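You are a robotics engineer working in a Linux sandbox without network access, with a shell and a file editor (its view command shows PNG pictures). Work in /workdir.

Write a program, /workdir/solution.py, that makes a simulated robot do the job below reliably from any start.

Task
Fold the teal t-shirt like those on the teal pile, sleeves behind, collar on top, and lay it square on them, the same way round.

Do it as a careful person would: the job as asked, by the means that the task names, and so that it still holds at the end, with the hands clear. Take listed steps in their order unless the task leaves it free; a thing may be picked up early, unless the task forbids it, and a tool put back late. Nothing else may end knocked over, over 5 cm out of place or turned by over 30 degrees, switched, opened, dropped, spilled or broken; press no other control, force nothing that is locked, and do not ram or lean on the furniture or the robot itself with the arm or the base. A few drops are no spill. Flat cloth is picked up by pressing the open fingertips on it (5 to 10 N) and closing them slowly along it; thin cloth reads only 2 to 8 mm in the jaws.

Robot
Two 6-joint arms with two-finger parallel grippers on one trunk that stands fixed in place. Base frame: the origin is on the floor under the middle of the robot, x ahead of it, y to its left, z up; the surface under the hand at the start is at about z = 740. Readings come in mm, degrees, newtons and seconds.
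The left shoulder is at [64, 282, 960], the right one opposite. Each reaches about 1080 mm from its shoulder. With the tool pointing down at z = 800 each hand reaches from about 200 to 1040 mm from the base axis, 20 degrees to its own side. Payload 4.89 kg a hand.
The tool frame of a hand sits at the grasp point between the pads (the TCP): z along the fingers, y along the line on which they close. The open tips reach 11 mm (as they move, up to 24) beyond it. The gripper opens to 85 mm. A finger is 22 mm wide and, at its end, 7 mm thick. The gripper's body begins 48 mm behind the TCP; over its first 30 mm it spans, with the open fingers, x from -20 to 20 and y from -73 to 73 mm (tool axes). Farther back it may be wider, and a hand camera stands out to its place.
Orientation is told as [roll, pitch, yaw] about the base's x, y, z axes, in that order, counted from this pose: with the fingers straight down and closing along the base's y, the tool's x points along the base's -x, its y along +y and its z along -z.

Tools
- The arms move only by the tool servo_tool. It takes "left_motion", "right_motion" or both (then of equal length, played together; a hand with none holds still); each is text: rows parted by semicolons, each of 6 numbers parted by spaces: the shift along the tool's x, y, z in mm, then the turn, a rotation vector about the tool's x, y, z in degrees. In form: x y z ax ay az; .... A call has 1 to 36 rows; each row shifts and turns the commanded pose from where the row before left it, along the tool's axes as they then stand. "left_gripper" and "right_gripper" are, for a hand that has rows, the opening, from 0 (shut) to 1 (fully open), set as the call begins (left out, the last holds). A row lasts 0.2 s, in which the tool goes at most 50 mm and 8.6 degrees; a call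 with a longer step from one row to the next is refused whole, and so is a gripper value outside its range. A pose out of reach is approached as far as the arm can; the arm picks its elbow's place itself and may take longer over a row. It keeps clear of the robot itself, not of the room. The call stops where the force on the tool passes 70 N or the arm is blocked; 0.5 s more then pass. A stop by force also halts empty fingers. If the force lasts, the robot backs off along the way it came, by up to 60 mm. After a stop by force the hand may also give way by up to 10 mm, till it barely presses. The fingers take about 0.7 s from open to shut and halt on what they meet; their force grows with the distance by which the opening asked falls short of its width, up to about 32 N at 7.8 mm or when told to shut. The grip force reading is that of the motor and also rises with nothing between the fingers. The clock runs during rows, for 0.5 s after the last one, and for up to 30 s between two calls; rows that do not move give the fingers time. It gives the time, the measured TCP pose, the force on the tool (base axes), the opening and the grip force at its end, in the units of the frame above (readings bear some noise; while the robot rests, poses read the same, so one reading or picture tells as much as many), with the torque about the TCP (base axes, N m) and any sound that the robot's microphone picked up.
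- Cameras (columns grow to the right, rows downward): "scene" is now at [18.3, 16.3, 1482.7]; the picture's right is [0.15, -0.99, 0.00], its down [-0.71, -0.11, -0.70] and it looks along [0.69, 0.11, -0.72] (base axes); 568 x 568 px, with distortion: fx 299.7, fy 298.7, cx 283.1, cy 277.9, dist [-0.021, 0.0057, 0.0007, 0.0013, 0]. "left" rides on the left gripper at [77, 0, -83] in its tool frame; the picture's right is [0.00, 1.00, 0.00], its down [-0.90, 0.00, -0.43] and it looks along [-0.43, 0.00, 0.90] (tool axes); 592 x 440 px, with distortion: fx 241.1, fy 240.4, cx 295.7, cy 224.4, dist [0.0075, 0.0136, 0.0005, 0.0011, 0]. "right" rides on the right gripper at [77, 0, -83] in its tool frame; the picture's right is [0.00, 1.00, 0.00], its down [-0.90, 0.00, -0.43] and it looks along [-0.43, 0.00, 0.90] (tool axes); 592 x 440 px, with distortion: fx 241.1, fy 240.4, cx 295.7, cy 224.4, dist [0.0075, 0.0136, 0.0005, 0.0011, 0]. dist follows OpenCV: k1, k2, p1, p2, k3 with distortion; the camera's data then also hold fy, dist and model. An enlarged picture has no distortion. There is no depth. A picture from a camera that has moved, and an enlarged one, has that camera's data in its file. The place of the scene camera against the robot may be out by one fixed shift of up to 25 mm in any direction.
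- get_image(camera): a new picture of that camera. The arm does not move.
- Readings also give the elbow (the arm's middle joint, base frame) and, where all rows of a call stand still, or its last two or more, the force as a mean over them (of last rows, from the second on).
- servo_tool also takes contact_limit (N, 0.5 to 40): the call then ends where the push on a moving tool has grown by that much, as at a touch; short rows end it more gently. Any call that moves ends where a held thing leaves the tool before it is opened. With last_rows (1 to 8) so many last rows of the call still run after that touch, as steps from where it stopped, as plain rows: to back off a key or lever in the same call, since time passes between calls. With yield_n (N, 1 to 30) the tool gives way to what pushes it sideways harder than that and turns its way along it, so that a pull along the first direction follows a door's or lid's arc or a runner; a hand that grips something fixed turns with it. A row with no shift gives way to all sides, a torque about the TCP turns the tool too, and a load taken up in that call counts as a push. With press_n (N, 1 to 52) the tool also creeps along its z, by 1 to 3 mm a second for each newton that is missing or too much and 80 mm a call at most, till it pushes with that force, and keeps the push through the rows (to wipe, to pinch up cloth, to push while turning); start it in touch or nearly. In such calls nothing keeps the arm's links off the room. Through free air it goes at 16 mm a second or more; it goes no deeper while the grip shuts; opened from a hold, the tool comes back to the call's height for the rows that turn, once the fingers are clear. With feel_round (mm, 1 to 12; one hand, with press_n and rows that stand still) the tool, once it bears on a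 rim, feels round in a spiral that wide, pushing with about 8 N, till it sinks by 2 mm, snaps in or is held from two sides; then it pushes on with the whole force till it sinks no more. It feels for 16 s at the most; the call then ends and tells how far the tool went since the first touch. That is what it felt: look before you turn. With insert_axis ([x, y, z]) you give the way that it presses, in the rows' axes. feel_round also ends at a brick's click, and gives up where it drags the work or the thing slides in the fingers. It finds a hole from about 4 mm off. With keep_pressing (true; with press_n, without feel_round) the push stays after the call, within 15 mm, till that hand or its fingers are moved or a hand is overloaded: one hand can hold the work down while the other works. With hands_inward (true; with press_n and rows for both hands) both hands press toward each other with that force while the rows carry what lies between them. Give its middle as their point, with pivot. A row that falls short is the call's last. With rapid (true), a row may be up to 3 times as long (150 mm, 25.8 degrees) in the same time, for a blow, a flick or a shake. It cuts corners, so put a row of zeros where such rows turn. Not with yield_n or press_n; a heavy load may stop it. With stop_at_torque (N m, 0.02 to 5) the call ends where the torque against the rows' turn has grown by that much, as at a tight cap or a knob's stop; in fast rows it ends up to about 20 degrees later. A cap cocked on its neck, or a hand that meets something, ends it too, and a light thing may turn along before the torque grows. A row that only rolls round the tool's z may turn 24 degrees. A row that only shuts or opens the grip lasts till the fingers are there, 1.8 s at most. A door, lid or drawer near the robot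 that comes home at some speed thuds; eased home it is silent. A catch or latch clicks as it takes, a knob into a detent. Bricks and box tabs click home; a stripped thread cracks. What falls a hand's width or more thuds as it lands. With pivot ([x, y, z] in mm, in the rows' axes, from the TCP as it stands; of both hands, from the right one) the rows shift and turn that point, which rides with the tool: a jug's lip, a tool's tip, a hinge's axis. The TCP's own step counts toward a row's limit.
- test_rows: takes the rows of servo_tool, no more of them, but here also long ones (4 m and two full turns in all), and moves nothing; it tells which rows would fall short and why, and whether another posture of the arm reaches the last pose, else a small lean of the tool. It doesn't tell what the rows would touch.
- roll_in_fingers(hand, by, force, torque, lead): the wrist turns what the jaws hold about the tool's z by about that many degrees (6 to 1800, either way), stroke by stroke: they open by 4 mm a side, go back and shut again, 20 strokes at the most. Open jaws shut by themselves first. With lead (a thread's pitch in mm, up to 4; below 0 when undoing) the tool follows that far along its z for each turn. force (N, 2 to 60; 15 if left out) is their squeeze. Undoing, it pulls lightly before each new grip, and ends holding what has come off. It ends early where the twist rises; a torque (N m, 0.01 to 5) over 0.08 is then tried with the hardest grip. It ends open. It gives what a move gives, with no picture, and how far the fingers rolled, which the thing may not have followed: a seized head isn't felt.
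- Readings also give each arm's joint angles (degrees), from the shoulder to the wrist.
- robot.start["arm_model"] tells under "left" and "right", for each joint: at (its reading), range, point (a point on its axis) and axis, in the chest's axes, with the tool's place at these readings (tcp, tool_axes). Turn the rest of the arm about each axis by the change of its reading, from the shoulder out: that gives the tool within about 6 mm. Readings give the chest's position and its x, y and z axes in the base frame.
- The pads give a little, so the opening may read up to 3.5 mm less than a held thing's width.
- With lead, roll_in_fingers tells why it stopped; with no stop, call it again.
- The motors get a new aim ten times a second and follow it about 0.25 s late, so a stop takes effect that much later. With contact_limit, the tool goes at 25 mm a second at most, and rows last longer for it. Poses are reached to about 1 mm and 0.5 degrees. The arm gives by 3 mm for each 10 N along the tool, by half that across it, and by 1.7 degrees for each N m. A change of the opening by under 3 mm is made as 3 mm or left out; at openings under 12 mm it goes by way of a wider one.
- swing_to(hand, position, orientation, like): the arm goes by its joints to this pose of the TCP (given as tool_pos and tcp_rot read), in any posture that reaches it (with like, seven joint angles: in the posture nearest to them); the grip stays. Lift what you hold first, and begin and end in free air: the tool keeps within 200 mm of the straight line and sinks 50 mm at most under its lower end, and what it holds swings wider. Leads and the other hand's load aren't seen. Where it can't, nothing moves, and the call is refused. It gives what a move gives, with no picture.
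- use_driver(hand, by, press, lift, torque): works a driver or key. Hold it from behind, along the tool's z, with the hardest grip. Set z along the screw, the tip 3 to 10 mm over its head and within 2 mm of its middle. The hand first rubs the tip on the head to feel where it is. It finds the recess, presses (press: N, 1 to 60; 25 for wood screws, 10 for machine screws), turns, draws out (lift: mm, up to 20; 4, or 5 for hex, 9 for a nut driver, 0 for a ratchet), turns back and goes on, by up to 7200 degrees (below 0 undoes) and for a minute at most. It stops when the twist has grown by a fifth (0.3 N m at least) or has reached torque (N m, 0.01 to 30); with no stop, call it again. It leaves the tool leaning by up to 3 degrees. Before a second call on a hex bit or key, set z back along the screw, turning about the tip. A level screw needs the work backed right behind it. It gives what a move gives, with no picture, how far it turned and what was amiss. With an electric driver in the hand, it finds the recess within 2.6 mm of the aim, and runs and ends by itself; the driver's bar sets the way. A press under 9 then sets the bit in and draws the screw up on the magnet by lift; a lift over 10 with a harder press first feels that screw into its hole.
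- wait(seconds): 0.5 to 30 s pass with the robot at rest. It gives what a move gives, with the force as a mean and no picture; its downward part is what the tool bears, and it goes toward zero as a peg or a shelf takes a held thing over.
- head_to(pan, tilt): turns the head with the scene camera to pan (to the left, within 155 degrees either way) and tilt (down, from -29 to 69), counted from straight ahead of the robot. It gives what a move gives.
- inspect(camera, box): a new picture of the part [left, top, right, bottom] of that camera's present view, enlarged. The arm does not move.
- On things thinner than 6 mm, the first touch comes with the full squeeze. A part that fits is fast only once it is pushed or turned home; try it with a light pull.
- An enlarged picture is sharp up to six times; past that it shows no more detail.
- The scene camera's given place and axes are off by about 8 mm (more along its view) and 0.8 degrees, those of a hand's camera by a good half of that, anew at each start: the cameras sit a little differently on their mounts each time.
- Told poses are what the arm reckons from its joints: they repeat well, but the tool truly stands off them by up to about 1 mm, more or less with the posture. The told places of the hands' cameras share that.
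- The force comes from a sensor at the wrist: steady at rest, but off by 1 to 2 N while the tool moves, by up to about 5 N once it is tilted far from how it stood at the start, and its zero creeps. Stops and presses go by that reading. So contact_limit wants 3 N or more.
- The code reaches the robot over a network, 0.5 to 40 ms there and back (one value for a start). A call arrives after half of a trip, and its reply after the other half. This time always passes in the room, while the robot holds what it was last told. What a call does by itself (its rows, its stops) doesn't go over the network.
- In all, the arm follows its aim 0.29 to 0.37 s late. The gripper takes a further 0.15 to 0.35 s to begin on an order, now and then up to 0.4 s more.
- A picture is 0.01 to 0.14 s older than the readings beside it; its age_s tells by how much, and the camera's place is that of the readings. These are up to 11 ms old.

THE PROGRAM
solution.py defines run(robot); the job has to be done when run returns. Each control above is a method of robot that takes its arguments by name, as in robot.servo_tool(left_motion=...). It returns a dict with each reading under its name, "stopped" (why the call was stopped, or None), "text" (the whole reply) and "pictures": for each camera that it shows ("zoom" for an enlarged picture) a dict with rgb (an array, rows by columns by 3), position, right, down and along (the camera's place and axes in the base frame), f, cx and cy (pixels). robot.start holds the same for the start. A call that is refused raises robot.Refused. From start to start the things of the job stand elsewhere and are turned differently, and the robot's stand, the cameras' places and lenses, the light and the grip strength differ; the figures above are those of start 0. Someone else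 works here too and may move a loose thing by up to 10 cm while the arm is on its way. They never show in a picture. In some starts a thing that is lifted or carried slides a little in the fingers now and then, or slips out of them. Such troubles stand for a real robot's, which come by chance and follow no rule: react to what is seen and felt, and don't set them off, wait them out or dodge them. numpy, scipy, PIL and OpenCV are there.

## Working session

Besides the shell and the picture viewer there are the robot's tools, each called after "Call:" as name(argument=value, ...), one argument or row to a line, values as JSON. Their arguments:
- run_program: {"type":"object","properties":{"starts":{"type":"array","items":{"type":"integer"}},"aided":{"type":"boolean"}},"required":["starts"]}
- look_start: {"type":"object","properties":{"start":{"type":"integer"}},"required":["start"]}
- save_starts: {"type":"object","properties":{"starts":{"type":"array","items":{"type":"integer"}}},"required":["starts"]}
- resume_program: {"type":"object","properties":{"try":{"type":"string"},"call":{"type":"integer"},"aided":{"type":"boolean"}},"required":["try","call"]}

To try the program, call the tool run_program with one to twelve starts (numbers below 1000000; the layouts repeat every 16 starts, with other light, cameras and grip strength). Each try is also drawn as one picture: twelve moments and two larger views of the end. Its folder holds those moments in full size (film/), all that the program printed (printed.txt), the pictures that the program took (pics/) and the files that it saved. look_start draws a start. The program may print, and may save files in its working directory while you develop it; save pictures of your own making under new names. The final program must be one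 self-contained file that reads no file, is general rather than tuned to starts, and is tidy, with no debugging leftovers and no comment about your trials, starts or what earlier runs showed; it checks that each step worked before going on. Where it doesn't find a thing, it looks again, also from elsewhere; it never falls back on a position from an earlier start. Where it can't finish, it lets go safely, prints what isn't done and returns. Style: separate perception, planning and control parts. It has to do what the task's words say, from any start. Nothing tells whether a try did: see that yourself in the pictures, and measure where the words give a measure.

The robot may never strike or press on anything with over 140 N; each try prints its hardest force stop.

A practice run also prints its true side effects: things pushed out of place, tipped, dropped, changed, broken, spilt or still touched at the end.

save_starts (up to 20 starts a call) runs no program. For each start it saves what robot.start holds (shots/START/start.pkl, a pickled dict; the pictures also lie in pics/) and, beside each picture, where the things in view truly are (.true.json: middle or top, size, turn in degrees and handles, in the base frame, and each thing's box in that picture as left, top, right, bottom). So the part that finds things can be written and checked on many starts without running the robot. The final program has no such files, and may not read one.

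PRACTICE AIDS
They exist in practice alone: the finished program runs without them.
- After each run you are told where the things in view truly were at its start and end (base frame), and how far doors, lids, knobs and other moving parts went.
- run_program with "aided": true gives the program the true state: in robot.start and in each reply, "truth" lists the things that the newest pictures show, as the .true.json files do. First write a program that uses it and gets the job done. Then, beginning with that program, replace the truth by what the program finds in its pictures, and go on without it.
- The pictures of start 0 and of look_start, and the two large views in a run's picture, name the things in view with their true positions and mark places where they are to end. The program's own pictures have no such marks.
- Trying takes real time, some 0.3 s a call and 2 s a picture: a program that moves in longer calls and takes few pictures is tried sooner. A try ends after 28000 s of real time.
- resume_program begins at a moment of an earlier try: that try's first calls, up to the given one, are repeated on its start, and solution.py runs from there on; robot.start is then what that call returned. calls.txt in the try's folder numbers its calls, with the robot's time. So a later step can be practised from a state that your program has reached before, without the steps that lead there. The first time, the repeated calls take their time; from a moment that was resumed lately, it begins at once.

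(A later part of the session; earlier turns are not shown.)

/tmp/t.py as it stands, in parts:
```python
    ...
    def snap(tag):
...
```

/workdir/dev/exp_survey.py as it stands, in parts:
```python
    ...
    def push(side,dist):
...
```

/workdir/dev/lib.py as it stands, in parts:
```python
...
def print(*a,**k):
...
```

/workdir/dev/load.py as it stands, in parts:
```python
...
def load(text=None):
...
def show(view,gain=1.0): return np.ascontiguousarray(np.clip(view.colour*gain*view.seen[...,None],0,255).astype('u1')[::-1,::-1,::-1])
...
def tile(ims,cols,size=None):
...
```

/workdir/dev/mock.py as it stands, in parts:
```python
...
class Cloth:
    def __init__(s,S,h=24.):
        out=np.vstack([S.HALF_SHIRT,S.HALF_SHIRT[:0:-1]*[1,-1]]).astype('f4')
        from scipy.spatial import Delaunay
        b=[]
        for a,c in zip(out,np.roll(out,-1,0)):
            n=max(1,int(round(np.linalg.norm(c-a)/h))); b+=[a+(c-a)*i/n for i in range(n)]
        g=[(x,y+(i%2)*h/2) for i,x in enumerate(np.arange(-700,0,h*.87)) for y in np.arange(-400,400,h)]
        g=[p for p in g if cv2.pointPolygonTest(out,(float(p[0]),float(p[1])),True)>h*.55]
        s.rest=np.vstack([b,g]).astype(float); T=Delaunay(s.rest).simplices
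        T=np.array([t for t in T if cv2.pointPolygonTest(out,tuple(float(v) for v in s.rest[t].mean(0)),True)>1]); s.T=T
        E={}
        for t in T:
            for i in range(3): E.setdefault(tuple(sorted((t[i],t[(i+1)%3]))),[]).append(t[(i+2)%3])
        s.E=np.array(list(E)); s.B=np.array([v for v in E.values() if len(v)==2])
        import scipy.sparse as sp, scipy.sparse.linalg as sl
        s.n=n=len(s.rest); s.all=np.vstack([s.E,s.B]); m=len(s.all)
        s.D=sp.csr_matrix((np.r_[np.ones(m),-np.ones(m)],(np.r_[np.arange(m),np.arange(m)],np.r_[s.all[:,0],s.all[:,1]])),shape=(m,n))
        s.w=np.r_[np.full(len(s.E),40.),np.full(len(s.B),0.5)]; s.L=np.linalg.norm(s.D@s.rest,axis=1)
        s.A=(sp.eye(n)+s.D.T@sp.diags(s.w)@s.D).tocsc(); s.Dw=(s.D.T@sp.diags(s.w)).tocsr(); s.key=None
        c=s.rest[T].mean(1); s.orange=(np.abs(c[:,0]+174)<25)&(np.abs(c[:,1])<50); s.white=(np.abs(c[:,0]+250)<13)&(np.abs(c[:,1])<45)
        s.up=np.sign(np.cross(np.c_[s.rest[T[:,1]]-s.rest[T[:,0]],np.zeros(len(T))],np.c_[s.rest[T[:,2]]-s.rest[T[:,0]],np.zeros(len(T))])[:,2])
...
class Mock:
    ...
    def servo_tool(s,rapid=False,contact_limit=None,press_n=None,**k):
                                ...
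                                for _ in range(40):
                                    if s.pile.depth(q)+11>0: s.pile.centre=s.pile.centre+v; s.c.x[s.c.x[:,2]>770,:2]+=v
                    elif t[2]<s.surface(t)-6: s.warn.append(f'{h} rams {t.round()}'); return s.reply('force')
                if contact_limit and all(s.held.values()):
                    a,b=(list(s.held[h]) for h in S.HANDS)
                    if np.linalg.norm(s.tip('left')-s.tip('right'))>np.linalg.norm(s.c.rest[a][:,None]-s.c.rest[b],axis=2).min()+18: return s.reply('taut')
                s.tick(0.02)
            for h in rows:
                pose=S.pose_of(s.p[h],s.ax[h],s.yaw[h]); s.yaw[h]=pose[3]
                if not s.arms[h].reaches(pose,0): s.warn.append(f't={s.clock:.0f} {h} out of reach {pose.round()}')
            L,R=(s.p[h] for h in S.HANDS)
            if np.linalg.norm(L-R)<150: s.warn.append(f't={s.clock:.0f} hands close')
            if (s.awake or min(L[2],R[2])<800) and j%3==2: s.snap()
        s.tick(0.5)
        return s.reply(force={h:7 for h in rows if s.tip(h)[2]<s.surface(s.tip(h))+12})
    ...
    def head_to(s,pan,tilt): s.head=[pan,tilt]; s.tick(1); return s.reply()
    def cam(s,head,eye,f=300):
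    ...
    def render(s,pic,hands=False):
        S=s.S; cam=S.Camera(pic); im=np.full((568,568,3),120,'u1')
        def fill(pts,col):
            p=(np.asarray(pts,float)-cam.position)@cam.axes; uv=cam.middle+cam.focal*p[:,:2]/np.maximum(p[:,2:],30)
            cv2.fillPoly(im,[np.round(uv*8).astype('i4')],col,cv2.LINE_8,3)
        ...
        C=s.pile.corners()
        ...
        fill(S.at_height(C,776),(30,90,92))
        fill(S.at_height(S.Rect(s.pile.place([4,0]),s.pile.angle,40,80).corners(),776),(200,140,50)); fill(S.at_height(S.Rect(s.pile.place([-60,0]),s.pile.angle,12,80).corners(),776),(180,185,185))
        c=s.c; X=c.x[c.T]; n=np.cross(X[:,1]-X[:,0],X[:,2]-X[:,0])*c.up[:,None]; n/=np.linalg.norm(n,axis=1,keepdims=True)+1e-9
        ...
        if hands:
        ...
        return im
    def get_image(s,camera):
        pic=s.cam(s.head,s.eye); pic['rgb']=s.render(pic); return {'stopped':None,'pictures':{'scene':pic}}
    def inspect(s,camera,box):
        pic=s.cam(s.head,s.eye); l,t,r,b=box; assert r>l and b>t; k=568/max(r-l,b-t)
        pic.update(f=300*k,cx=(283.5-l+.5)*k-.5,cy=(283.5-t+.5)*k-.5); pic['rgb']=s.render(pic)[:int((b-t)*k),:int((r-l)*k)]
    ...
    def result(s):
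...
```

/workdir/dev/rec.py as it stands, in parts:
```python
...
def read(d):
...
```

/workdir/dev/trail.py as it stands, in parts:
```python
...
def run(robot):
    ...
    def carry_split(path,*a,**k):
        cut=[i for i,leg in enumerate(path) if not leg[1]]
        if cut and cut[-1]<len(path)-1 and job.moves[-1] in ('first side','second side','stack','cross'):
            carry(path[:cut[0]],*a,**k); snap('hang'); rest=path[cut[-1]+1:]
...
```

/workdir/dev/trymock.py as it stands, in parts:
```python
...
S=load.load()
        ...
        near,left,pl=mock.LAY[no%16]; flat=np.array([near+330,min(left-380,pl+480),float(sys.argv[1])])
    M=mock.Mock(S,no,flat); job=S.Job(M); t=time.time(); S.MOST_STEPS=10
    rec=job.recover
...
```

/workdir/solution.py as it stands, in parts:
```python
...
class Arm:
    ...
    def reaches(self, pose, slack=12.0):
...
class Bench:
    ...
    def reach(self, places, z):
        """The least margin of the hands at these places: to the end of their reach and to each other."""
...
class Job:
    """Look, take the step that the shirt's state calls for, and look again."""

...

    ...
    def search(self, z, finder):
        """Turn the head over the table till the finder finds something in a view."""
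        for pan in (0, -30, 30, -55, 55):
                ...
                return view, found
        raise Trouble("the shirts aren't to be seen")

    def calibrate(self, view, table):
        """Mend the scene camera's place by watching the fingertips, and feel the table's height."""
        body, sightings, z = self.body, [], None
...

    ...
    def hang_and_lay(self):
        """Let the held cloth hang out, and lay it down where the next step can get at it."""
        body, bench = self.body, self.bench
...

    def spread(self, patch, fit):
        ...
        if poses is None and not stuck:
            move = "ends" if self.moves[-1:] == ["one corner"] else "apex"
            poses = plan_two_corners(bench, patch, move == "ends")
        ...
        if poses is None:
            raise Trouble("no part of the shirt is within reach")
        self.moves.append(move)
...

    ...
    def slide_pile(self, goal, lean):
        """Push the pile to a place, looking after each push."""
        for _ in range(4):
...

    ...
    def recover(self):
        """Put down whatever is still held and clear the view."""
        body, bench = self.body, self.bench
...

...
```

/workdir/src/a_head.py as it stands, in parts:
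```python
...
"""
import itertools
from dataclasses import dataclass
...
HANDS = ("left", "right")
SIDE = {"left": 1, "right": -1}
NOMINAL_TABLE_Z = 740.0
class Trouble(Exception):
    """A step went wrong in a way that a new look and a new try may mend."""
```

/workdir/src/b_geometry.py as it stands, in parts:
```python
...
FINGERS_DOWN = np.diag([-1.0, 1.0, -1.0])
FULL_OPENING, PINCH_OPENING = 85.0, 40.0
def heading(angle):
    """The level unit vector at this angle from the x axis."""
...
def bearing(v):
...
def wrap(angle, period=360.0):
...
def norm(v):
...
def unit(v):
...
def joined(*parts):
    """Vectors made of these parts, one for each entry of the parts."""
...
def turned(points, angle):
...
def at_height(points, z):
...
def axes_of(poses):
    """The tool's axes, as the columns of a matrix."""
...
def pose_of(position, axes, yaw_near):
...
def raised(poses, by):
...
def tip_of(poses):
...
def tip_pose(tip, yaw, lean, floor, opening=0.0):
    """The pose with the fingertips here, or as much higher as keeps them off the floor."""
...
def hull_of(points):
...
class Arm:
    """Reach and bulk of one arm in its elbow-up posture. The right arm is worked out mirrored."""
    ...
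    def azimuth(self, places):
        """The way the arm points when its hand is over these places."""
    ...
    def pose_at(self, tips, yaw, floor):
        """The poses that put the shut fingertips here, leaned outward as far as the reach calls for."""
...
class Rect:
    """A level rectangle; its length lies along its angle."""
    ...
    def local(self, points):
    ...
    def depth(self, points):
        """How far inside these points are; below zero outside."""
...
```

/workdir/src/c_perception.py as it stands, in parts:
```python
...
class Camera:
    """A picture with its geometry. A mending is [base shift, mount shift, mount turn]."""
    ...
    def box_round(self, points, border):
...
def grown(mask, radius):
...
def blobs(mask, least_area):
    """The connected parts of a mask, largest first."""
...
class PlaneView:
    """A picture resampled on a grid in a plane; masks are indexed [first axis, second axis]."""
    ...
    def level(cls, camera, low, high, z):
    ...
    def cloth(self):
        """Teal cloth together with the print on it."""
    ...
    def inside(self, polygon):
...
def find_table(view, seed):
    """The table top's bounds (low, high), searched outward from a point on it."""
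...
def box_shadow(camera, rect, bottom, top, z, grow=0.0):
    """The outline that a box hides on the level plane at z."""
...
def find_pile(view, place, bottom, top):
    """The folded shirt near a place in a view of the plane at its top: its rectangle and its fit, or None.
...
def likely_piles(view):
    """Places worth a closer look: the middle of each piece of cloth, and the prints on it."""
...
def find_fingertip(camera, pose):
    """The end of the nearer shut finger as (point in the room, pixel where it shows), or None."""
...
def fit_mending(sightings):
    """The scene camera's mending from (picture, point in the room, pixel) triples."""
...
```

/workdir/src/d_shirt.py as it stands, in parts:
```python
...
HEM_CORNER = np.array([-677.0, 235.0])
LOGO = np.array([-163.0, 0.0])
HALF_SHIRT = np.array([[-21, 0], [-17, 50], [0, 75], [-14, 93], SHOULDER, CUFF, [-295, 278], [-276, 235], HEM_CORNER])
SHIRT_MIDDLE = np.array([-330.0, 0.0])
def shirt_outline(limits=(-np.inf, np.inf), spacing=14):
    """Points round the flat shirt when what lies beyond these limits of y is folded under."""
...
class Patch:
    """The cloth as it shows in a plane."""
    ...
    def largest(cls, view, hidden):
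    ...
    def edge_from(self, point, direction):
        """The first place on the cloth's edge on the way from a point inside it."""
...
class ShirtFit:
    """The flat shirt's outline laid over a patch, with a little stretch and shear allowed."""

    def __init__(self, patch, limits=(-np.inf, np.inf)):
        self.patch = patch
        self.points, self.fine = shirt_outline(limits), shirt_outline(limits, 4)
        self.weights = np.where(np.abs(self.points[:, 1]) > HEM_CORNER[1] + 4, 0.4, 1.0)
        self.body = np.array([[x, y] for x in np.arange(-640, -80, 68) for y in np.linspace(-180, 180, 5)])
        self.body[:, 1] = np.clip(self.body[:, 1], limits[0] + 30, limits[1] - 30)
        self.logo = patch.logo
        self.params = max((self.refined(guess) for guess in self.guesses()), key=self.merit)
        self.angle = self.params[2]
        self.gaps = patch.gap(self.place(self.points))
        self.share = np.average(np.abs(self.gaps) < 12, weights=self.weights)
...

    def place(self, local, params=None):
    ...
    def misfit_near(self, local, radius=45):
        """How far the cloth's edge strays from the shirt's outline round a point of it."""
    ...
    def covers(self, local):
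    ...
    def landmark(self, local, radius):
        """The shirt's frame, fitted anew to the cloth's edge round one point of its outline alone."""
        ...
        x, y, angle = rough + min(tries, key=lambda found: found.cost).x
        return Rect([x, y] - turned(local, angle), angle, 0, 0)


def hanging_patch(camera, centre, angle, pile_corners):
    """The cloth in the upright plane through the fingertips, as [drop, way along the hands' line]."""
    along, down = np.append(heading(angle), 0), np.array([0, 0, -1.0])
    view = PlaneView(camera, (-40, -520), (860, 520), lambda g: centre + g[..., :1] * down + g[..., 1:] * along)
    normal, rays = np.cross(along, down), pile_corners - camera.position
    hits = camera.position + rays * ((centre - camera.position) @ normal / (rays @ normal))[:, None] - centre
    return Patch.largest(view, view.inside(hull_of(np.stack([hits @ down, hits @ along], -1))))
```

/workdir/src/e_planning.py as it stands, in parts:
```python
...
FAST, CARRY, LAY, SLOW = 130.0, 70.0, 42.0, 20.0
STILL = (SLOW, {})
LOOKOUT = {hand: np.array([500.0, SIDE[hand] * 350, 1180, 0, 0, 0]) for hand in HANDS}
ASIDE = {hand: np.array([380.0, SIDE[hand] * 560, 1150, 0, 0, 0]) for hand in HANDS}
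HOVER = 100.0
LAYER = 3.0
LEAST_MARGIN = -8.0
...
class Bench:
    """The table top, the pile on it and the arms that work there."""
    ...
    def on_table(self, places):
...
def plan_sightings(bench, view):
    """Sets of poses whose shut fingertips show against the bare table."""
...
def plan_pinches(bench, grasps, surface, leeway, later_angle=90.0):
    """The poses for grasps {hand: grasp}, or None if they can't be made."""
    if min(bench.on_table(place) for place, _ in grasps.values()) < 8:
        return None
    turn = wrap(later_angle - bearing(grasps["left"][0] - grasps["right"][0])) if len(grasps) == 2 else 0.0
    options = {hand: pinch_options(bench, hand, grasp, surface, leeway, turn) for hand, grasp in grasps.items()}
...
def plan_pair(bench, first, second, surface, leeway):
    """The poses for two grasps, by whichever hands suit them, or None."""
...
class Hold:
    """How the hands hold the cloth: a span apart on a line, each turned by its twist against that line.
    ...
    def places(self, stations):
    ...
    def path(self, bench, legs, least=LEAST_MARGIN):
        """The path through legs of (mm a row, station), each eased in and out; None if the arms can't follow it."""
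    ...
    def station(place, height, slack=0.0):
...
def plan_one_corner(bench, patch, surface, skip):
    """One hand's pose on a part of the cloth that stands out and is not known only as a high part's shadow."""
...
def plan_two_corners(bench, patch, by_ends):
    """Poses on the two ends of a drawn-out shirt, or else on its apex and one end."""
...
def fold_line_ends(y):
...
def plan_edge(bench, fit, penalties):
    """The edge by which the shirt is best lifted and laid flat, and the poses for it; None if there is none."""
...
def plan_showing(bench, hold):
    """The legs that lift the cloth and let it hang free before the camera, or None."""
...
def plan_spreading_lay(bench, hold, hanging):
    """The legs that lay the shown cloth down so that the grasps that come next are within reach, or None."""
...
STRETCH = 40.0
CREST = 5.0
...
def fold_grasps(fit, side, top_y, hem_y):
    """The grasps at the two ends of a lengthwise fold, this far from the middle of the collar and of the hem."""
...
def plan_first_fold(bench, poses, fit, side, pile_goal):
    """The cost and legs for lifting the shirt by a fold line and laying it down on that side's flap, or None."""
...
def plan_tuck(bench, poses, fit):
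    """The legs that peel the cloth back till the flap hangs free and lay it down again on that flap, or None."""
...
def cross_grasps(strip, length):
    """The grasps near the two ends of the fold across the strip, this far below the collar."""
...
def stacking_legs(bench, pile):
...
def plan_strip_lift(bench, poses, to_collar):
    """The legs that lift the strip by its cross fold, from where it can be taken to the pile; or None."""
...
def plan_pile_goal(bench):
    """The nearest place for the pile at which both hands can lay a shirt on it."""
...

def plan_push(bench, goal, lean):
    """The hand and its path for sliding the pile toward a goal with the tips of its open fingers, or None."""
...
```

```bash
cd /workdir; python3 - <<'EOF'
import re
p='src/d_shirt.py'; t=open(p).read()
t=t.replace("""LOGO = np.array([-163.0, 0.0])
""","""SLEEVE = np.array([-215.0, 290.0])
LOGO = np.array([-163.0, 0.0])
""")
t=t.replace('''    """The flat shirt's outline laid over a patch, with a little stretch and shear allowed."""

    def __init__(self, patch, limits=(-np.inf, np.inf)):
        self.patch = patch
        self.points, self.fine = shirt_outline(limits), shirt_outline(limits, 4)
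''','''    """The flat shirt's outline laid over a patch, with a little stretch and shear allowed.

    The folded sides (1 is the left one, seen toward the collar) end half this width from the middle.
    """

    def __init__(self, patch, folded=(), width=np.inf):
        self.patch = patch
        self.open_sides = [side for side in (1, -1) if side not in folded]
        limits = [side * (width / 2 if side in folded else np.inf) for side in (-1, 1)]
        self.points, fine = shirt_outline(limits), shirt_outline(spacing=4)
        self.fine = fine[(fine[:, 1] > limits[0] + 15) & (fine[:, 1] < limits[1] - 15)]
''')
t=t.replace('''        return Rect([x, y] - turned(local, angle), angle, 0, 0)

''','''        return Rect([x, y] - turned(local, angle), angle, 0, 0)

    def collar(self):
        return self.landmark(HALF_SHIRT[0], 175)

    def hem_corner(self, side):
        return self.landmark(HEM_CORNER * [1, side], 130)

    def fold_offsets(self, side):
        """How far this side's fold lies from the shirt's middle, at the chest and at the hem."""
        offsets = []
        for frame, xs in ((self.collar(), (-80, -100, -120)), (self.hem_corner(-side), (-600, -620, -640))):
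            edge = [self.patch.edge_from(frame.place([x, 0]), side * heading(frame.angle + 90)) for x in xs]
            offsets.append(side * np.median(frame.local(edge)[:, 1]))
        return np.array(offsets)


class Strip:
    """The shirt with both sides folded under, measured in a frame that lies on its own middle line."""

    def __init__(self, fit):
        spine = fit.place(joined(np.arange(-90, -640, -30), 0))
        edges = {side: np.array([fit.patch.edge_from(point, side * heading(fit.angle + 90)) for point in spine])
                 for side in (1, -1)}
        middle = (edges[1] + edges[-1]) / 2
        direction = unit(middle[:6].mean(0) - middle[-6:].mean(0))
        collar, chest = fit.collar().centre, middle[:6].mean(0)
        self.frame = Rect(chest + ((collar - chest) @ direction) * direction, bearing(direction), 0, 0)
        self.edges = {side: self.frame.local(edge) for side, edge in edges.items()}
        self.half_widths = np.abs([self.edges[side][:, 1] for side in (1, -1)])
        self.collar_offset = self.frame.local(collar)[1]
        outline = self.frame.local(fit.patch.outline)
        self.low, self.high = outline.min(0), outline.max(0)

    def edge_at(self, x, side):
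        return np.median(self.edges[side][np.abs(self.edges[side][:, 0] - x) < 50, 1])

    def flaws(self, width):
        """How far the strip is from a clean one of this width, in mm."""
        return {"too wide": max(self.high[1], -self.low[1]) - width / 2,
                "too narrow": width / 2 - np.percentile(self.half_widths, 10),
                "collar aside": abs(self.collar_offset),
                "sleeve out": self.high[0] - 5,
                "too short": (self.low[0] - HEM_CORNER[0]) / 2}

''')
open(p,'w').write(t)

p='src/e_planning.py'; t=open(p).read()
t=t.replace('''    if min(bench.on_table(place) for place, _ in grasps.values()) < 8:
        return None
''','''    places = np.array([place for place, _ in grasps.values()])
    if bench.on_table(places).min() < 8 or surface < bench.pile_top and bench.pile.depth(places).max() > -35:
        return None
''')
t=t.replace('''def plan_push(bench, goal, lean):''','''def plan_look_down(bench, place):
    """A hand and the pose from which its camera looks down on a place, past the fingers; or None."""
    for height, hand in itertools.product((540, 480, 420), sorted(HANDS, key=lambda h: norm(place - bench.arms[h].base))):
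        yaw = bench.arms[hand].azimuth(place) + np.arange(-150, 151, 30)
        poses = joined(*place, bench.pile_top + height, yaw, *(-13 * heading(yaw)).T)
        poses[:, :3] -= axes_of(poses) @ Arm.HAND_BALLS[-1]
        margin = bench.margin({hand: poses})
        if margin.max() > 10:
            return hand, poses[np.argmax(np.minimum(margin, 30))]
    return None


def plan_withdrawal(arms, poses, floor):
    """The path that raises these hands off the cloth and takes them out of the camera's way."""
    tips = {hand: tip_of(pose) for hand, pose in poses.items()}
    clear = {hand: raised(pose, np.clip(floor + 90 - tips[hand][2], 0, 35)) for hand, pose in poses.items()}
    high = {hand: arms[hand].pose_at(np.append(tip[:2], max(tip[2], floor + 160)), poses[hand][3], floor)
            for hand, tip in tips.items()}
    return [(LAY, clear), (FAST, high), (FAST, {hand: LOOKOUT[hand] for hand in poses})]


def plan_push(bench, goal, lean):''')
open(p,'w').write(t)
EOF
cat > src/f_control.py <<'EOF'
# ----------------------------------------------------------------------------------------
# Control
# ----------------------------------------------------------------------------------------

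MOST_ROWS = 36
PRESS = 7.0


def rows_between(poses):
    """The text of the rows that lead through these poses, one after the other."""
    rows = []
    for a, b in zip(poses, poses[1:]):
        back = axes_of(a).T
        turn = Rotation.from_matrix(back @ axes_of(b)).as_rotvec(degrees=True)
        rows.append(" ".join(f"{v:.2f}" for v in (*(back @ (b[:3] - a[:3])), *turn)))
    return ";".join(rows)


def row_poses(starts, path):
    """Each hand's pose at the start and after every row, and whether a row needs the rapid mode."""
    poses = {hand: [pose] for hand, pose in starts.items()}
    rapid = False
    for step, targets in path:
        changes = {hand: targets.get(hand, way[-1]) - way[-1] for hand, way in poses.items()}
        shift = max(norm(change[:3]) for change in changes.values())
        turn = max(norm(change[3:]) for change in changes.values())
        count = max(1, int(np.ceil(max(shift / min(step, 148), turn / (8.2 * np.clip(step / 50, 1, 3))))))
        rapid |= shift / count > 49.5 or turn / count > 8.3
        for hand, way in poses.items():
            way.extend(way[-1] + changes[hand] * np.arange(1, count + 1)[:, None] / count)
    return poses, bool(rapid)


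class Body:
    """The robot's arms, fingers and head."""

    def __init__(self, robot):
        self.robot = robot
        self.readings = robot.start
        chest = np.array(robot.start["chest position"])
        self.arms = {hand: Arm(hand, robot.start["arm_model"][hand], chest) for hand in HANDS}
        self.eye = np.array(robot.start["pictures"]["scene"]["position"])
        self.mending = None

    def pose(self, hand):
        position = np.array(self.readings[f"{hand}_tool_pos"])
        turn = Rotation.from_euler("xyz", self.readings[f"{hand}_tcp_rot"], degrees=True)
        yaw = self.arms[hand].azimuth(position)
        return pose_of(position, turn.as_matrix() @ FINGERS_DOWN, yaw)

    def force(self, hand):
        return np.array(self.readings.get(f"{hand}_mean force", self.readings[f"{hand}_contact_force"]))

    def opening(self, hand):
        return self.readings[f"{hand}_gripper_width"]

    def holding(self):
        return {hand: self.pose(hand) for hand in HANDS if 0.8 < self.opening(hand) < 25}

    def follow(self, path, openings=None, hands=(), **options):
        """Run a path. Unless a touch is awaited, it has to arrive."""
        openings = openings or {}
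        hands = [h for h in HANDS if h in hands or h in openings or any(h in leg[1] for leg in path)]
        poses, rapid = row_poses({hand: self.pose(hand) for hand in hands}, path)
        grips = {f"{hand}_gripper": width / FULL_OPENING for hand, width in openings.items()}
        mode = {"rapid": True} if rapid else {}
        for first in range(0, len(poses[hands[0]]) - 1, MOST_ROWS):
            part = {hand: poses[hand][first:first + MOST_ROWS + 1] for hand in hands}
            motions = {f"{hand}_motion": rows_between(way) for hand, way in part.items()}
            try:
                self.readings = self.robot.servo_tool(**motions, **grips, **mode, **options)
            except self.robot.Refused as refusal:
                raise Trouble(f"a move was refused: {refusal}") from refusal
            if options:
                return
            if self.readings["stopped"]:
                raise Trouble(self.readings["stopped"])
            if any(norm(self.pose(hand)[:3] - way[-1][:3]) > 25 for hand, way in part.items()):
                raise Trouble("a hand fell short")
            grips = {}

    def carry(self, path):
        """Run a path with cloth in every hand that it moves, and check that it is still there."""
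        if not path:
            raise Trouble("no way to carry the shirt")
        self.follow(path)
        if not {hand for _, poses in path for hand in poses} <= set(self.holding()):
            raise Trouble("the cloth slipped out of the fingers")

    def withdraw(self, floor):
        """Raise the hands and take them out of the camera's way; one at a time if they hinder each other."""
        for hands in (HANDS, ("left",), ("right",), ("left",)):
            with contextlib.suppress(Trouble):
                self.follow(plan_withdrawal(self.arms, {hand: self.pose(hand) for hand in hands}, floor))
            if all(norm(self.pose(hand)[:3] - LOOKOUT[hand][:3]) < 30 for hand in HANDS):
                return
        for hand in HANDS:
            with contextlib.suppress(self.robot.Refused):
                self.readings = self.robot.swing_to(hand=hand, position=LOOKOUT[hand][:3].tolist(), orientation=[0, 0, 0])

    def hover(self, poses, height, opening):
        """Bring these hands over their poses, and the other one out of their way."""
        above = {hand: raised(pose, height) for hand, pose in poses.items()}
        self.follow([(FAST, {**ASIDE, **above})], dict.fromkeys(poses, opening))

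    def touch(self, hand):
        """Lower the shut fingers gently till they meet something, and tell its height."""
        self.follow([(2.0, {hand: raised(self.pose(hand), -70)})], contact_limit=4)
        if not self.readings["stopped"]:
            raise Trouble("the fingers met nothing")
        return tip_of(self.pose(hand))[2]

    def pinch(self, poses):
        """From above these poses, press the open fingertips on the cloth and shut them."""
        free = {hand: self.force(hand)[2] for hand in poses}
        self.follow([(LAY, {hand: raised(pose, 16) for hand, pose in poses.items()}), (8.0, poses)])
        if not all(4.5 < self.force(hand)[2] - free[hand] < 12 for hand in poses):
            self.follow([STILL] * 4, hands=poses, press_n=PRESS)
        self.follow([STILL], dict.fromkeys(poses, 0.0))
        if any(self.opening(hand) > 12 for hand in poses):
            self.follow([STILL] * 4, hands=poses)
        if not set(poses) <= set(self.holding()):
            raise Trouble("the fingers caught no cloth")

    def stretch(self, room, tension):
        """Move the hands apart, each by this much at most, till the cloth between them is taut."""
        poses = self.holding()
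        step = np.array([*heading(Hold(poses).station[3]), 0, 0, 0, 0])
        self.follow([(SLOW, {hand: pose + SIDE[hand] * room * step for hand, pose in poses.items()})], contact_limit=tension)
        if len(self.holding()) < 2:
            raise Trouble("the cloth slipped out of the fingers")

    def let_go(self, hands=HANDS):
        self.follow([STILL], dict.fromkeys(hands, PINCH_OPENING))

    def look_at(self, point):
        d = np.asarray(point) - self.eye
        tilt = np.degrees(np.arctan2(-d[2], np.hypot(d[0], d[1])))
        aim = np.array([bearing(d), np.clip(tilt, -25, 65)])
        if np.abs(aim - self.readings["head pan, tilt"]).max() > 2:
            self.readings = self.robot.head_to(pan=float(aim[0]), tilt=float(aim[1]))

    def picture(self, camera="scene"):
        picture = self.robot.get_image(camera=camera)["pictures"][camera]
        return Camera(picture, self.mending if camera == "scene" else None)

    def close_up(self, wide, points, border, camera="scene"):
        """An enlarged picture of the part of the wide one that holds these points."""
        picture = self.robot.inspect(camera=camera, box=wide.box_round(points, border))["pictures"]["zoom"]
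        return Camera(picture, self.mending if camera == "scene" else None)


EOF
sed -i 's/^import itertools/import contextlib\nimport itertools/' src/a_head.py
python3 - <<'EOF'
import pickle
st=pickle.load(open('/workdir/shots/0/start.pkl','rb')); print(st['arm_model']['left']['range'], st['arm_model']['right']['range']); print([k for k in st])
EOF
```

```text
[[-170.0, 170.0], [-95.0, 112.0], [0.0, 0.0], [2.0, 164.0], [-66.0, 273.0], [-170.0, 170.0], [-175.0, 175.0]] [[-170.0, 170.0], [-95.0, 112.0], [0.0, 0.0], [2.0, 164.0], [-66.0, 273.0], [-170.0, 170.0], [-175.0, 175.0]]
['stopped', 'text', 'clock', 'left_tool_pos', 'left_tcp_rot', 'left_contact_force', 'left_wrist_torque', 'left_gripper_width', 'left_finger_force', 'left_joint angles', 'left_elbow', 'right_tool_pos', 'right_tcp_rot', 'right_contact_force', 'right_wrist_torque', 'right_gripper_width', 'right_finger_force', 'right_joint angles', 'right_elbow', 'chest position', 'chest axes', 'head pan, tilt', 'pictures', 'arm_model']
```

```bash
cd /workdir; cat > src/g_job.py <<'EOF'
# ----------------------------------------------------------------------------------------
# Looking round
# ----------------------------------------------------------------------------------------

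ROOM_LOW, ROOM_HIGH = (100, -1100), (1350, 1200)
PACKET_HEIGHT = 20.0


class Scout:
    """Takes the pictures and touches that tell where things are, and keeps the bench up to date."""

    def __init__(self, body):
        self.body = body
        self.bench = None

    def survey(self):
        body, z = self.body, NOMINAL_TABLE_Z
        body.follow([(FAST, LOOKOUT)], dict.fromkeys(HANDS, 0.0))
        view, patches = self.search(z, lambda view: blobs(view.cloth(), 30000))
        self.bench = bench = Bench(body.arms, *find_table(view, view.grid[patches[0]].mean(0)), z)
        self.calibrate(view)
        bench.pile_top = bench.z + 40
        _, bench.pile = self.search(bench.pile_top, lambda view: self.pile_near(view.camera, likely_piles(view), 0.8))
        self.feel_pile()
        self.check_pile()
        body.look_at([*bench.middle(), bench.z])
        bench.low, bench.high = find_table(PlaneView.level(body.picture(), ROOM_LOW, ROOM_HIGH, bench.z), bench.middle())

    def search(self, z, finder):
        """Turn the head over the table till the finder finds something in a view."""
        for pan in (0, -30, 30, -55, 55):
            self.body.look_at([*(self.body.eye[:2] + 740 * heading(pan)), z])
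            view = PlaneView.level(self.body.picture(), ROOM_LOW, ROOM_HIGH, z)
            found = finder(view)
            if found:
                return view, found
        raise Trouble("the shirts aren't to be seen")

    def calibrate(self, view):
        """Mend the scene camera's place by watching the fingertips, and feel the table's height."""
        body, bench, sightings, heights = self.body, self.bench, [], []
        for poses in plan_sightings(bench, view):
            if len(sightings) >= 6:
                break
            with contextlib.suppress(Trouble):
                body.hover(poses, 180, 0.0)
                body.follow([(CARRY, poses), STILL])
                body.look_at(np.mean([pose[:3] for pose in poses.values()], axis=0))
                wide = body.picture()
                for hand in poses:
                    camera = body.close_up(wide, tip_of(body.pose(hand))[None], 45)
                    found = find_fingertip(camera, body.pose(hand))
                    sightings += [(camera.picture, *found)] if found else []
                if not heights:
                    hand, pose = next(iter(poses.items()))
                    body.follow([(LAY, {hand: tip_pose(tip_of(pose) - [0, 0, 20], pose[3], (0, 0), bench.z)}), STILL])
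                    heights.append(body.touch(hand))
            body.withdraw(bench.z)
        body.mending = fit_mending(sightings)
        bench.z = heights[0] if heights else bench.z

    def feel_pile(self):
        body, bench = self.body, self.bench
        hand = min(HANDS, key=lambda h: norm(bench.pile.centre - body.arms[h].base))
        arm, tip = body.arms[hand], np.append(bench.pile.centre, bench.pile_top + 30)
        poses = {hand: arm.pose_at(tip, arm.azimuth(tip), bench.z)}
        with contextlib.suppress(Trouble):
            body.hover(poses, HOVER, 0.0)
            body.follow([(LAY, poses), STILL])
            bench.pile_top = body.touch(hand)
        body.withdraw(bench.z)

    def close_view(self, wide, places, z):
        camera = self.body.close_up(wide, at_height(hull_of(places), z), 14)
        return PlaneView.level(camera, places.min(0) - 200, places.max(0) + 200, z)

    def pile_near(self, wide, places, least_fit, load=0.0):
        """The pile, with a load this high on it, that fits best at one of these places; or None."""
        top = self.bench.pile_top + load
        found = [find_pile(self.close_view(wide, place + 290 * heading(np.arange(0, 360, 30)), top), place, self.bench.z + 2, top)
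                 for place in places]
        return max((pair for pair in found if pair and pair[1] > least_fit), key=lambda pair: pair[1], default=[None])[0]

    def check_pile(self, load=0.0):
        """Look whether the pile is still where it was, and follow it if it has moved."""
        bench = self.bench
        self.body.look_at([*bench.pile.centre, bench.z])
        wide = self.body.picture()
        pile = self.pile_near(wide, [bench.pile.centre], 0.55 if load else 0.85, load)
        if pile is None and not load:
            pile = self.pile_near(wide, [bench.pile.centre], 0.6)
            pile = pile if pile and norm(pile.centre - bench.pile.centre) > 15 else None
        if pile and abs(wrap(pile.angle - bench.pile.angle)) < 45:
            bench.pile = Rect(pile.centre, pile.angle, *((bench.pile.length, bench.pile.width) if load else (pile.length, pile.width)))

    def shirt(self, load=0.0):
        """The cloth on the table, or None if there is none beside the pile and a load this high on it."""
        body, bench, z = self.body, self.bench, self.bench.z + LAYER

        def finder(view):
            pile = view.inside(box_shadow(view.camera, bench.pile, bench.z, bench.pile_top + load, z, 12))
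            return Patch.largest(view, pile | (bench.on_table(view.grid) < -150))

        def look_at(place):
            body.look_at([*place, z])
            return finder(PlaneView.level(body.picture(), bench.low - 160, bench.high + 60, z))

        patch = look_at(bench.middle()) or look_at(bench.pile.centre) or look_at([bench.middle()[0], bench.high[1]])
        if patch is None:
            return None
        if (grown(patch.mask, 10) & ~patch.view.seen).any():
            patch = look_at(patch.centre) or patch
        return finder(self.close_view(patch.view.camera, patch.outline, z)) or patch

    def hanging(self, hold):
        bench = self.bench
        corners = np.vstack([at_height(bench.pile.corners(15), z) for z in (bench.z, bench.pile_top)])
        patch = hanging_patch(self.body.picture(), hold.station[:3], hold.station[3], corners)
        if patch is None:
            raise Trouble("no cloth hangs from the hands")
        return patch

    def from_above(self):
        """The top of the pile as a hand's camera sees it from straight above."""
        body, bench = self.body, self.bench
        plan = plan_look_down(bench, bench.pile.centre)
        if plan is None:
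            raise Trouble("no way to look down on the pile")
        hand, pose = plan
        body.hover({hand: pose}, 0, FULL_OPENING)
        body.follow([STILL], hands=[hand])
        z, rim = bench.pile_top + PACKET_HEIGHT / 2, bench.pile.corners(90)
        view = PlaneView.level(body.close_up(body.picture(hand), at_height(rim, z), 0, hand), rim.min(0), rim.max(0), z)
        body.withdraw(bench.z)
        return view


# ----------------------------------------------------------------------------------------
# The job
# ----------------------------------------------------------------------------------------

MOST_STEPS = 45
FOLD_TENSION = 5.0
STRIP_TOLERANCE = 30.0


class Job:
    """Look, take the step that the shirt's state calls for, and look again."""

    def __init__(self, robot):
        self.body = Body(robot)
        self.scout = Scout(self.body)
        self.pile_home = None
        self.folded = []
        self.on_pile = False
        self.moves = []

    @property
    def bench(self):
        return self.scout.bench

    # Parts of moves

    def take(self, move, poses):
        self.moves.append(move)
        self.body.hover(poses, HOVER, PINCH_OPENING)
        self.body.pinch(poses)

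    def carry(self, legs, stretch=0.0):
        self.body.carry(legs and Hold(self.body.holding(), stretch).path(self.bench, legs, 3 * LEAST_MARGIN))

    def lay(self, legs, stretch=0.0):
        self.carry(legs, stretch)
        self.body.let_go()
        self.body.withdraw(self.bench.z)

    def hang_and_lay(self):
        """Let the held cloth hang out, and lay it down where the next step can get at it."""
        body = self.body
        self.carry(plan_showing(self.bench, Hold(body.holding())))
        self.on_pile = False
        if len(body.holding()) == 2:
            body.stretch(min(150.0, max(820 - Hold(body.holding()).span, 10) / 2), 3.5)
        else:
            body.follow([STILL] * 2, hands=body.holding())
        hold = Hold(body.holding(), -14)
        self.lay(plan_spreading_lay(self.bench, hold, self.scout.hanging(hold)), -14)

    def fold_along(self, move, poses, legs):
        """Take a fold line by its ends, pull it taut and lay it down by these legs."""
        self.take(move, poses)
        self.body.carry([(SLOW, {hand: raised(pose, 25) for hand, pose in self.body.holding().items()}), STILL])
        self.body.stretch(STRETCH, FOLD_TENSION)
        self.lay(legs)

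    def slide_pile(self, goal, lean, load=0.0):
        """Push the pile to a place, looking after each push."""
        bench = self.bench
        for _ in range(4):
            plan = norm(goal - bench.pile.centre) > 20 and plan_push(bench, goal, lean)
            if not plan:
                return
            hand, path = plan
            self.body.hover(path[0][1], 0, FULL_OPENING)
            self.body.follow(path[1:])
            way = (path[2][1][hand] - path[1][1][hand])[:2]
            bench.pile.centre = bench.pile.centre + way - 35 * unit(way)
            self.body.withdraw(bench.z)
            self.scout.check_pile(load)

    # Moves; each tells whether it could be made

    def spread(self, fit):
        """One move toward a shirt that lies flat and face up."""
        bench, patch, recent = self.bench, fit.patch, self.moves[-4:]
        plan = None
        if fit.share > 0.45 and patch.area > 180000:
            plan = plan_edge(bench, fit, {move: 6000 * recent.count(move) for move in recent})
        stuck = recent[-3:] == ["apex"] * 3 or recent[-1:] in ([], ["trouble"]) and patch.area < 150000
        if plan is None and not stuck:
            by_ends = recent[-1:] == ["one corner"]
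            plan = "ends" if by_ends else "apex", plan_two_corners(bench, patch, by_ends)
        if plan is None or plan[1] is None:
            plan = "one corner", plan_one_corner(bench, patch, bench.z + 2 * LAYER, recent.count("trouble"))
        if plan[1] is None:
            raise Trouble("no part of the shirt is within reach")
        self.lift_and_lay(*plan)

    def lift_and_lay(self, move, poses):
        self.folded = []
        self.body.look_at([*self.bench.middle(), self.bench.z + 280])
        self.take(move, poses)
        self.hang_and_lay()

    def take_off_pile(self):
        bench = self.bench
        along, across = [(0.25, 0), (0, 0.3), (0, -0.3), (-0.3, 0)][self.moves[-8:].count("trouble") % 4]
        grasp = bench.pile.place([along * bench.pile.length, across * bench.pile.width]), bench.pile.angle
        hands = sorted(HANDS, key=lambda hand: norm(grasp[0] - bench.arms[hand].base))
        poses = next(filter(None, (plan_pinches(bench, {hand: grasp}, bench.pile_top + 2 * LAYER, 90) for hand in hands)), None)
        if poses is None:
            raise Trouble("the top of the pile is out of reach")
        self.lift_and_lay("one corner", poses)

    def fold_first_side(self, fit):
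        """Fold one side under, if the shirt lies clear at both ends of that fold and its sleeve is out."""
        bench, plans = self.bench, []
        half, goal = bench.pile.width / 2, plan_pile_goal(bench)
        for side in (1, -1):
            if fit.covers(SLEEVE * [1, side]) and max(fit.misfit_near(end, 60) for end in fold_line_ends(side * half)) < 14:
                poses = plan_pair(bench, *fold_grasps(fit, side, half + CREST, half + CREST), bench.z + LAYER, 45)
                plan = poses and plan_first_fold(bench, poses, fit, side, goal)
                plans += [(*plan, side, poses)] if plan else []
        if plans:
            _, legs, side, poses = min(plans, key=lambda plan: plan[0])
            self.fold_along("first side", poses, legs)
            self.folded = [side]
        return bool(plans)

    def fold_second_side(self, fit):
        """Fold the other side under, making up for half of what the first fold is out by."""
        bench, half = self.bench, self.bench.pile.width / 2
        errors = fit.fold_offsets(self.folded[0]) - half
        if np.abs(errors).max() > STRIP_TOLERANCE:
            return False
        poses = plan_pair(bench, *fold_grasps(fit, -self.folded[0], *(half + CREST - errors / 2)), bench.z + LAYER, 45)
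        legs = poses and plan_tuck(bench, poses, fit)
        if legs:
            self.fold_along("second side", poses, legs)
            self.folded = [1, -1]
        return bool(legs)

    def stack(self, fit):
        """Lift the strip by its cross fold and lay it on the pile, which is first brought within reach."""
        body, bench, strip = self.body, self.bench, Strip(fit)
        if max(strip.flaws(bench.pile.width).values()) > STRIP_TOLERANCE:
            return False
        if self.pile_home is None:
            self.pile_home = bench.pile.centre.copy()
        self.slide_pile(plan_pile_goal(bench).centre, 0)
        poses = plan_pinches(bench, cross_grasps(strip, bench.pile.length + 10), bench.z + 2 * LAYER, 30, bench.pile.angle + 90)
        lift = poses and plan_strip_lift(bench, poses, heading(strip.frame.angle))
        if not lift:
            return False
        body.look_at([*bench.pile.centre, bench.z])
        self.take("stack", poses)
        self.folded, self.on_pile = [], True
        self.carry(lift, 10)
        self.scout.check_pile()
        self.lay(stacking_legs(bench, bench.pile))
        return True

    def stacked_well(self):
        view = self.scout.from_above()
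        return True

    def step(self):
        """Look at the shirt and do what comes next. Tells whether it now lies on the pile as it should."""
        if not self.on_pile:
            self.scout.check_pile()
        patch = self.scout.shirt(3 * PACKET_HEIGHT if self.on_pile else 0.0)
        if patch is None or self.on_pile and patch.area < 20000:
            self.take_off_pile()
            return False
        fit = ShirtFit(patch, self.folded, self.bench.pile.width)
        fold = (self.fold_first_side, self.fold_second_side, self.stack)[len(self.folded)]
        if not (fit.face_up and fit.share > 0.55 and fold(fit)):
            self.spread(fit)
        return self.moves[-1] == "stack" and self.stacked_well()

    def recover(self):
        """Put down whatever is still held and clear the view."""
        body, bench = self.body, self.bench
        self.moves.append("trouble")
        held = body.holding()
        if held and max(pose[2] for pose in held.values()) > bench.z + 120:
            self.folded = []
            hand = min(held, key=lambda h: norm(bench.middle() - body.arms[h].base))
            other = HANDS[1 - HANDS.index(hand)]
            with contextlib.suppress(Trouble):
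                body.let_go([other])
                body.follow(plan_withdrawal(body.arms, {other: body.pose(other)}, bench.z) + [(FAST, {other: ASIDE[other]})])
                self.hang_and_lay()
                self.moves.append("one corner")
        with contextlib.suppress(Trouble):
            for hand in body.holding():
                low = body.arms[hand].pose_at(np.append(bench.middle(), bench.z + 60), 0, bench.z)
                body.follow([(CARRY, {hand: low})])
                body.let_go([hand])
        with contextlib.suppress(Trouble):
            body.let_go()
        body.withdraw(bench.z)

    def run(self):
        self.scout.survey()
        for _ in range(MOST_STEPS):
            try:
                if self.step():
                    self.slide_pile(self.pile_home, 20, PACKET_HEIGHT)
                    return
            except Trouble:
                self.recover()


def run(robot):
    Job(robot).run()
EOF
python3 - <<'EOF'
p='/workdir/dev/mock.py'; t=open(p).read()
t=t.replace("""                pose=S.pose_of(s.p[h],s.ax[h],s.yaw[h]); s.yaw[h]=pose[3]
                if not s.arms[h].reaches(pose,0): s.warn.append(f't={s.clock:.0f} {h} out of reach {pose.round()}')
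            L,R=(s.p[h] for h in S.HANDS)
            if np.linalg.norm(L-R)<150: s.warn.append(f't={s.clock:.0f} hands close')
""","""                s.yaw[h]=S.pose_of(s.p[h],s.ax[h],s.yaw[h])[3]
            P={h:S.pose_of(s.p[h],s.ax[h],s.yaw[h]) for h in S.HANDS}; m=S.Bench(s.arms,s.low,s.high,740).margin(P)
            if m<-10: s.warn.append(f't={s.clock:.0f} margin {m:.0f} {[p.round().astype(int).tolist() for p in P.values()]}')
            L,R=(s.p[h] for h in S.HANDS)
""")
t=t.replace("""        pic=s.cam(s.head,s.eye); pic['rgb']=s.render(pic); return {'stopped':None,'pictures':{'scene':pic}}""","""        pic=s.view(camera); pic['rgb']=s.render(pic); return {'stopped':None,'pictures':{camera:pic}}
    def view(s,camera):
        if camera=='scene': return s.cam(s.head,s.eye)
        A=s.ax[camera]; return dict(s.cam(s.head,s.p[camera]+A@[77,0,-83]),right=A@[0,1,0],down=A@[-.902,0,-.431],along=A@[-.431,0,.902])""")
t=t.replace("pic=s.cam(s.head,s.eye); l,t,r,b=box","pic=s.view(camera); l,t,r,b=box")
t=t.replace("s.orange=(np.abs(c[:,0]+174)<25)&(np.abs(c[:,1])<50); s.white=(np.abs(c[:,0]+250)<13)&(np.abs(c[:,1])<45)","s.orange=(np.abs(c[:,0]+163)<22)&(np.abs(c[:,1])<24); s.white=(np.abs(c[:,0]+240)<16)&(np.abs(c[:,1])<45)")
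t=t.replace("s.pile.place([4,0]),s.pile.angle,40,80)","s.pile.place([6,0]),s.pile.angle,40,44)").replace("358,276","364,281")
open(p,'w').write(t)
p='/workdir/dev/trymock.py'; t=open(p).read(); t=t.replace("S.MOST_STEPS=10","S.MOST_STEPS=int(__import__('os').environ.get('N',10))"); open(p,'w').write(t)
EOF
(timeout 500 python3 dev/trymock.py 90 0 2 > /tmp/a.txt 2>&1 &) ; timeout 500 python3 dev/trymock.py 90 5 9; cat /tmp/a.txt
```

```text
   trouble ['apex'] no way to carry the shirt
5 ['first side', 'second side', 'one corner', 'one corner', 'ends', 'apex', 'trouble', 'one corner', 'ends', 'apex', 'one corner', 'ends'] clock 228 real 38 x -177..310 y -234..418 neck [145.  94.] pile moved 310 [] 0
9 ['first side', 'second side', 'stack'] clock 110 real 16 x -184..212 y -191..208 neck [189.  22.] pile moved 0 [] 0
0 ['first side', 'second side', 'stack'] clock 125 real 19 x -182..205 y -213..146 neck [181.  -2.] pile moved 1 [] 0
2 ['first side', 'second side', 'stack'] clock 131 real 18 x -181..201 y -201..210 neck [177.   5.] pile moved 1 [] 0
```

```bash
cd /workdir; cat > dev/trymock.py <<'EOF'
import sys,time,traceback,os; sys.path.insert(0,'/workdir/dev')
import numpy as np,cv2,load,mock
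S=load.load(); np.set_printoptions(precision=0,suppress=True); L=[]
def spy(name,show):
    f=getattr(S,name)
    def g(*a,**k):
        t=time.process_time(); r=f(*a,**k); t=time.process_time()-t; m=show(r,*a)
        if m: L.append(m+(' (%.1fs)'%t if t>0.9 else ''))
        return r
    setattr(S,name,g)
spy('plan_first_fold',lambda r,*a:'F1 %s'%(r and '%.0f %s'%(r[0],r[1][-1][1][[0,1,3]])))
spy('plan_tuck',lambda r,*a:None if r else 'NO TUCK')
spy('plan_strip_lift',lambda r,*a:None if r else 'NO LIFT')
spy('plan_pinches',lambda r,b,g,*a:None if r or len(g)<2 else 'nopinch %s'%np.ravel([v[0] for v in g.values()]))
spy('plan_edge',lambda r,*a:'edge %s'%(r and r[0]))
spy('plan_spreading_lay',lambda r,*a:'lay %s'%(r and r[-1][1][[0,1,3]]))
spy('plan_showing',lambda r,*a:None if r else 'NO SHOW')
fl=S.Strip.flaws
def flaws(s,w): r=fl(s,w); L.append('flaws %s'%np.array(list(r.values()))); return r
S.Strip.flaws=flaws
for no in map(int,sys.argv[2:]):
    flat=None; L.clear()
    if sys.argv[1]!='heap':
        near,left,pl=mock.LAY[no%16]; flat=np.array([near+300,min(left-380,pl+480),float(sys.argv[1])])
    M=mock.Mock(S,no,flat); job=S.Job(M); t=time.time(); S.MOST_STEPS=int(os.environ.get('N',10)); S.STRIP_TOLERANCE=60
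    rec=job.recover
    def recover(*a):
        L.append('TROUBLE %s %s'%(job.moves[-1:],sys.exc_info()[1])); rec(*a)
    job.recover=recover
    try: job.run()
    except KeyboardInterrupt: pass
    except Exception: traceback.print_exc()
    print(no,mock.LAY[no%16][0],job.moves,'clock %.0f real %.0f'%(M.clock,time.time()-t),M.result(),M.warn[:2],len(M.warn),'\n    ','; '.join(L),flush=True)
    M.snap(); F=M.film; F=[F[i] for i in np.unique(np.linspace(0,len(F)-1,48).astype(int))]
    cv2.imwrite(f'/tmp/mock{no}.png',load.tile(F,6))
EOF
export OMP_NUM_THREADS=1 OPENBLAS_NUM_THREADS=1; (N=3 timeout 560 python3 dev/trymock.py 90 0 1 2 3 4 6 7 > /tmp/a.txt 2>&1 &) ; N=3 timeout 560 python3 dev/trymock.py 90 5 8 10 11 12 13 14 15; cat /tmp/a.txt
```

```text
5 490 ['first side', 'second side', 'one corner'] clock 78 real 12 x -81..385 y 158..744 neck [339. 685.] pile moved 310 [] 0 
     F1 22305 [901. -56.  80.]; flaws [16. 26. 30. -6.  2.]; nopinch [ 667.  -72.  855. -103.]; nopinch [714. 308. 936. 243.]; nopinch [ 936.  243.  808. -342.]; nopinch [ 808. -342.  936.  243.]; lay [1061.  488.   90.]
8 445 ['first side', 'second side', 'apex'] clock 112 real 12 x -131..331 y 163..850 neck [149. 829.] pile moved 235 [] 0 
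     F1 1388 [855. 168.  80.]; flaws [16. 27. 30. -5.  3.]; NO LIFT; nopinch [659. 528. 899. 480.]; nopinch [899. 480. 659. 528.]; lay [951. 200.  90.]
10 200 ['first side', 'second side', 'stack'] clock 111 real 13 x -187..213 y -191..190 neck [191.  12.] pile moved 0 [] 0 
     F1 44642 [803. 362.  90.]; flaws [14. 13. 24. -6.  7.]
11 410 ['first side', 'apex', 'hem and cuff'] clock 108 real 12 x -19..539 y 198..905 neck [244. 871.] pile moved 0 [] 0 
     F1 203 [821. 104.  80.]; edge None; lay [1045.    8.   90.]; edge hem and cuff; lay [1013.  -24.   80.]
12 275 ['first side', 'second side', 'stack'] clock 130 real 14 x -182..192 y -167..197 neck [154. -18.] pile moved 1 [] 0 
     F1 367 [815. 136.  80.]; flaws [14. 21. 27. -3. -2.]
13 450 ['first side', 'trouble', 'apex', 'hem and shoulder'] clock 79 real 13 x -192..370 y 241..955 neck [ 15. 273.] pile moved 0 ['right rams [ 768. -430.  769.]', 't=32 margin -46 [[720, 24, 824, 0, 0, 0], [734, -106, 815, 20, 0, 0]]'] 8 
     F1 25485 [ 891. -152.   70.]; TROUBLE ['first side'] force; lay [ 731. -280.   20.]; edge hem and shoulder; lay [1019.    8.   80.]
14 240 ['first side', 'second side', 'stack'] clock 144 real 23 x -181..210 y -185..234 neck [181.  52.] pile moved 1 [] 0 
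     F1 3421 [843. 210.  80.]; flaws [21. 21. 26. -3. -2.]
15 295 ['first side', 'second side', 'stack'] clock 107 real 20 x -178..209 y -204..171 neck [185.  29.] pile moved 0 [] 0 
     F1 244 [835. 136.  80.]; flaws [24. 19. 21. -4.  0.]
0 280 ['first side', 'second side', 'stack'] clock 125 real 16 x -183..199 y -179..214 neck [162.  -9.] pile moved 2 [] 0 
     F1 9 [819. 104.  80.]; flaws [21. 25. 30. -2. -2.]
1 245 ['first side', 'second side', 'stack'] clock 124 real 14 x -185..204 y -180..189 neck [177.  31.] pile moved 1 [] 0 
     F1 11 [817. 104.  80.]; flaws [19. 21. 27. -4. -2.]
2 435 ['first side', 'apex', 'trouble', 'one corner'] clock 100 real 10 x -221..61 y 458..938 neck [ -1. 702.] pile moved 0 ['t=77 margin -43 [[716, 80, 824, 0, 0, 0], [546, 376, 782, -62, -3, 24]]', 't=77 margin -61 [[716, 80, 824, 0, 0, 0], [574, 326, 789, -52, -2, 20]]'] 12 
     F1 1252 [845. 168.  80.]; edge None; nopinch [487. 486. 883. 461.]; NO SHOW; TROUBLE ['apex'] no way to carry the shirt; lay [717. 360.  90.]
3 385 ['first side', 'second side', 'stack'] clock 116 real 19 x -176..182 y -141..213 neck [83. 19.] pile moved 0 [] 0 
     F1 1652 [829. 104.  90.]; flaws [19. 22. 30. -2. -1.]
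4 405 ['first side', 'second side', 'one corner'] clock 79 real 11 x -406..192 y 159..530 neck [133. 227.] pile moved 357 [] 0 
     F1 23991 [847. -56.  70.]; flaws [16. 32. 29. -5.  2.]; nopinch [620. -28. 794. -86.]; nopinch [722. 341. 918. 242.]; nopinch [ 918.  242.  702. -312.]; nopinch [ 702. -312.  918.  242.]; lay [879. -24.  90.]
6 405 ['first side', 'second side', 'stack'] clock 120 real 15 x -172..215 y -182..225 neck [188.  16.] pile moved 2 [] 0 
     F1 180 [847. 104.  80.]; flaws [15. 26. 28. -3.  5.]
7 385 ['first side', 'second side', 'stack'] clock 125 real 15 x -185..202 y -154..227 neck [171.  -7.] pile moved 1 [] 0 
     F1 1202 [827. 136.  80.]; flaws [14. 22. 22. -2.  0.]
```

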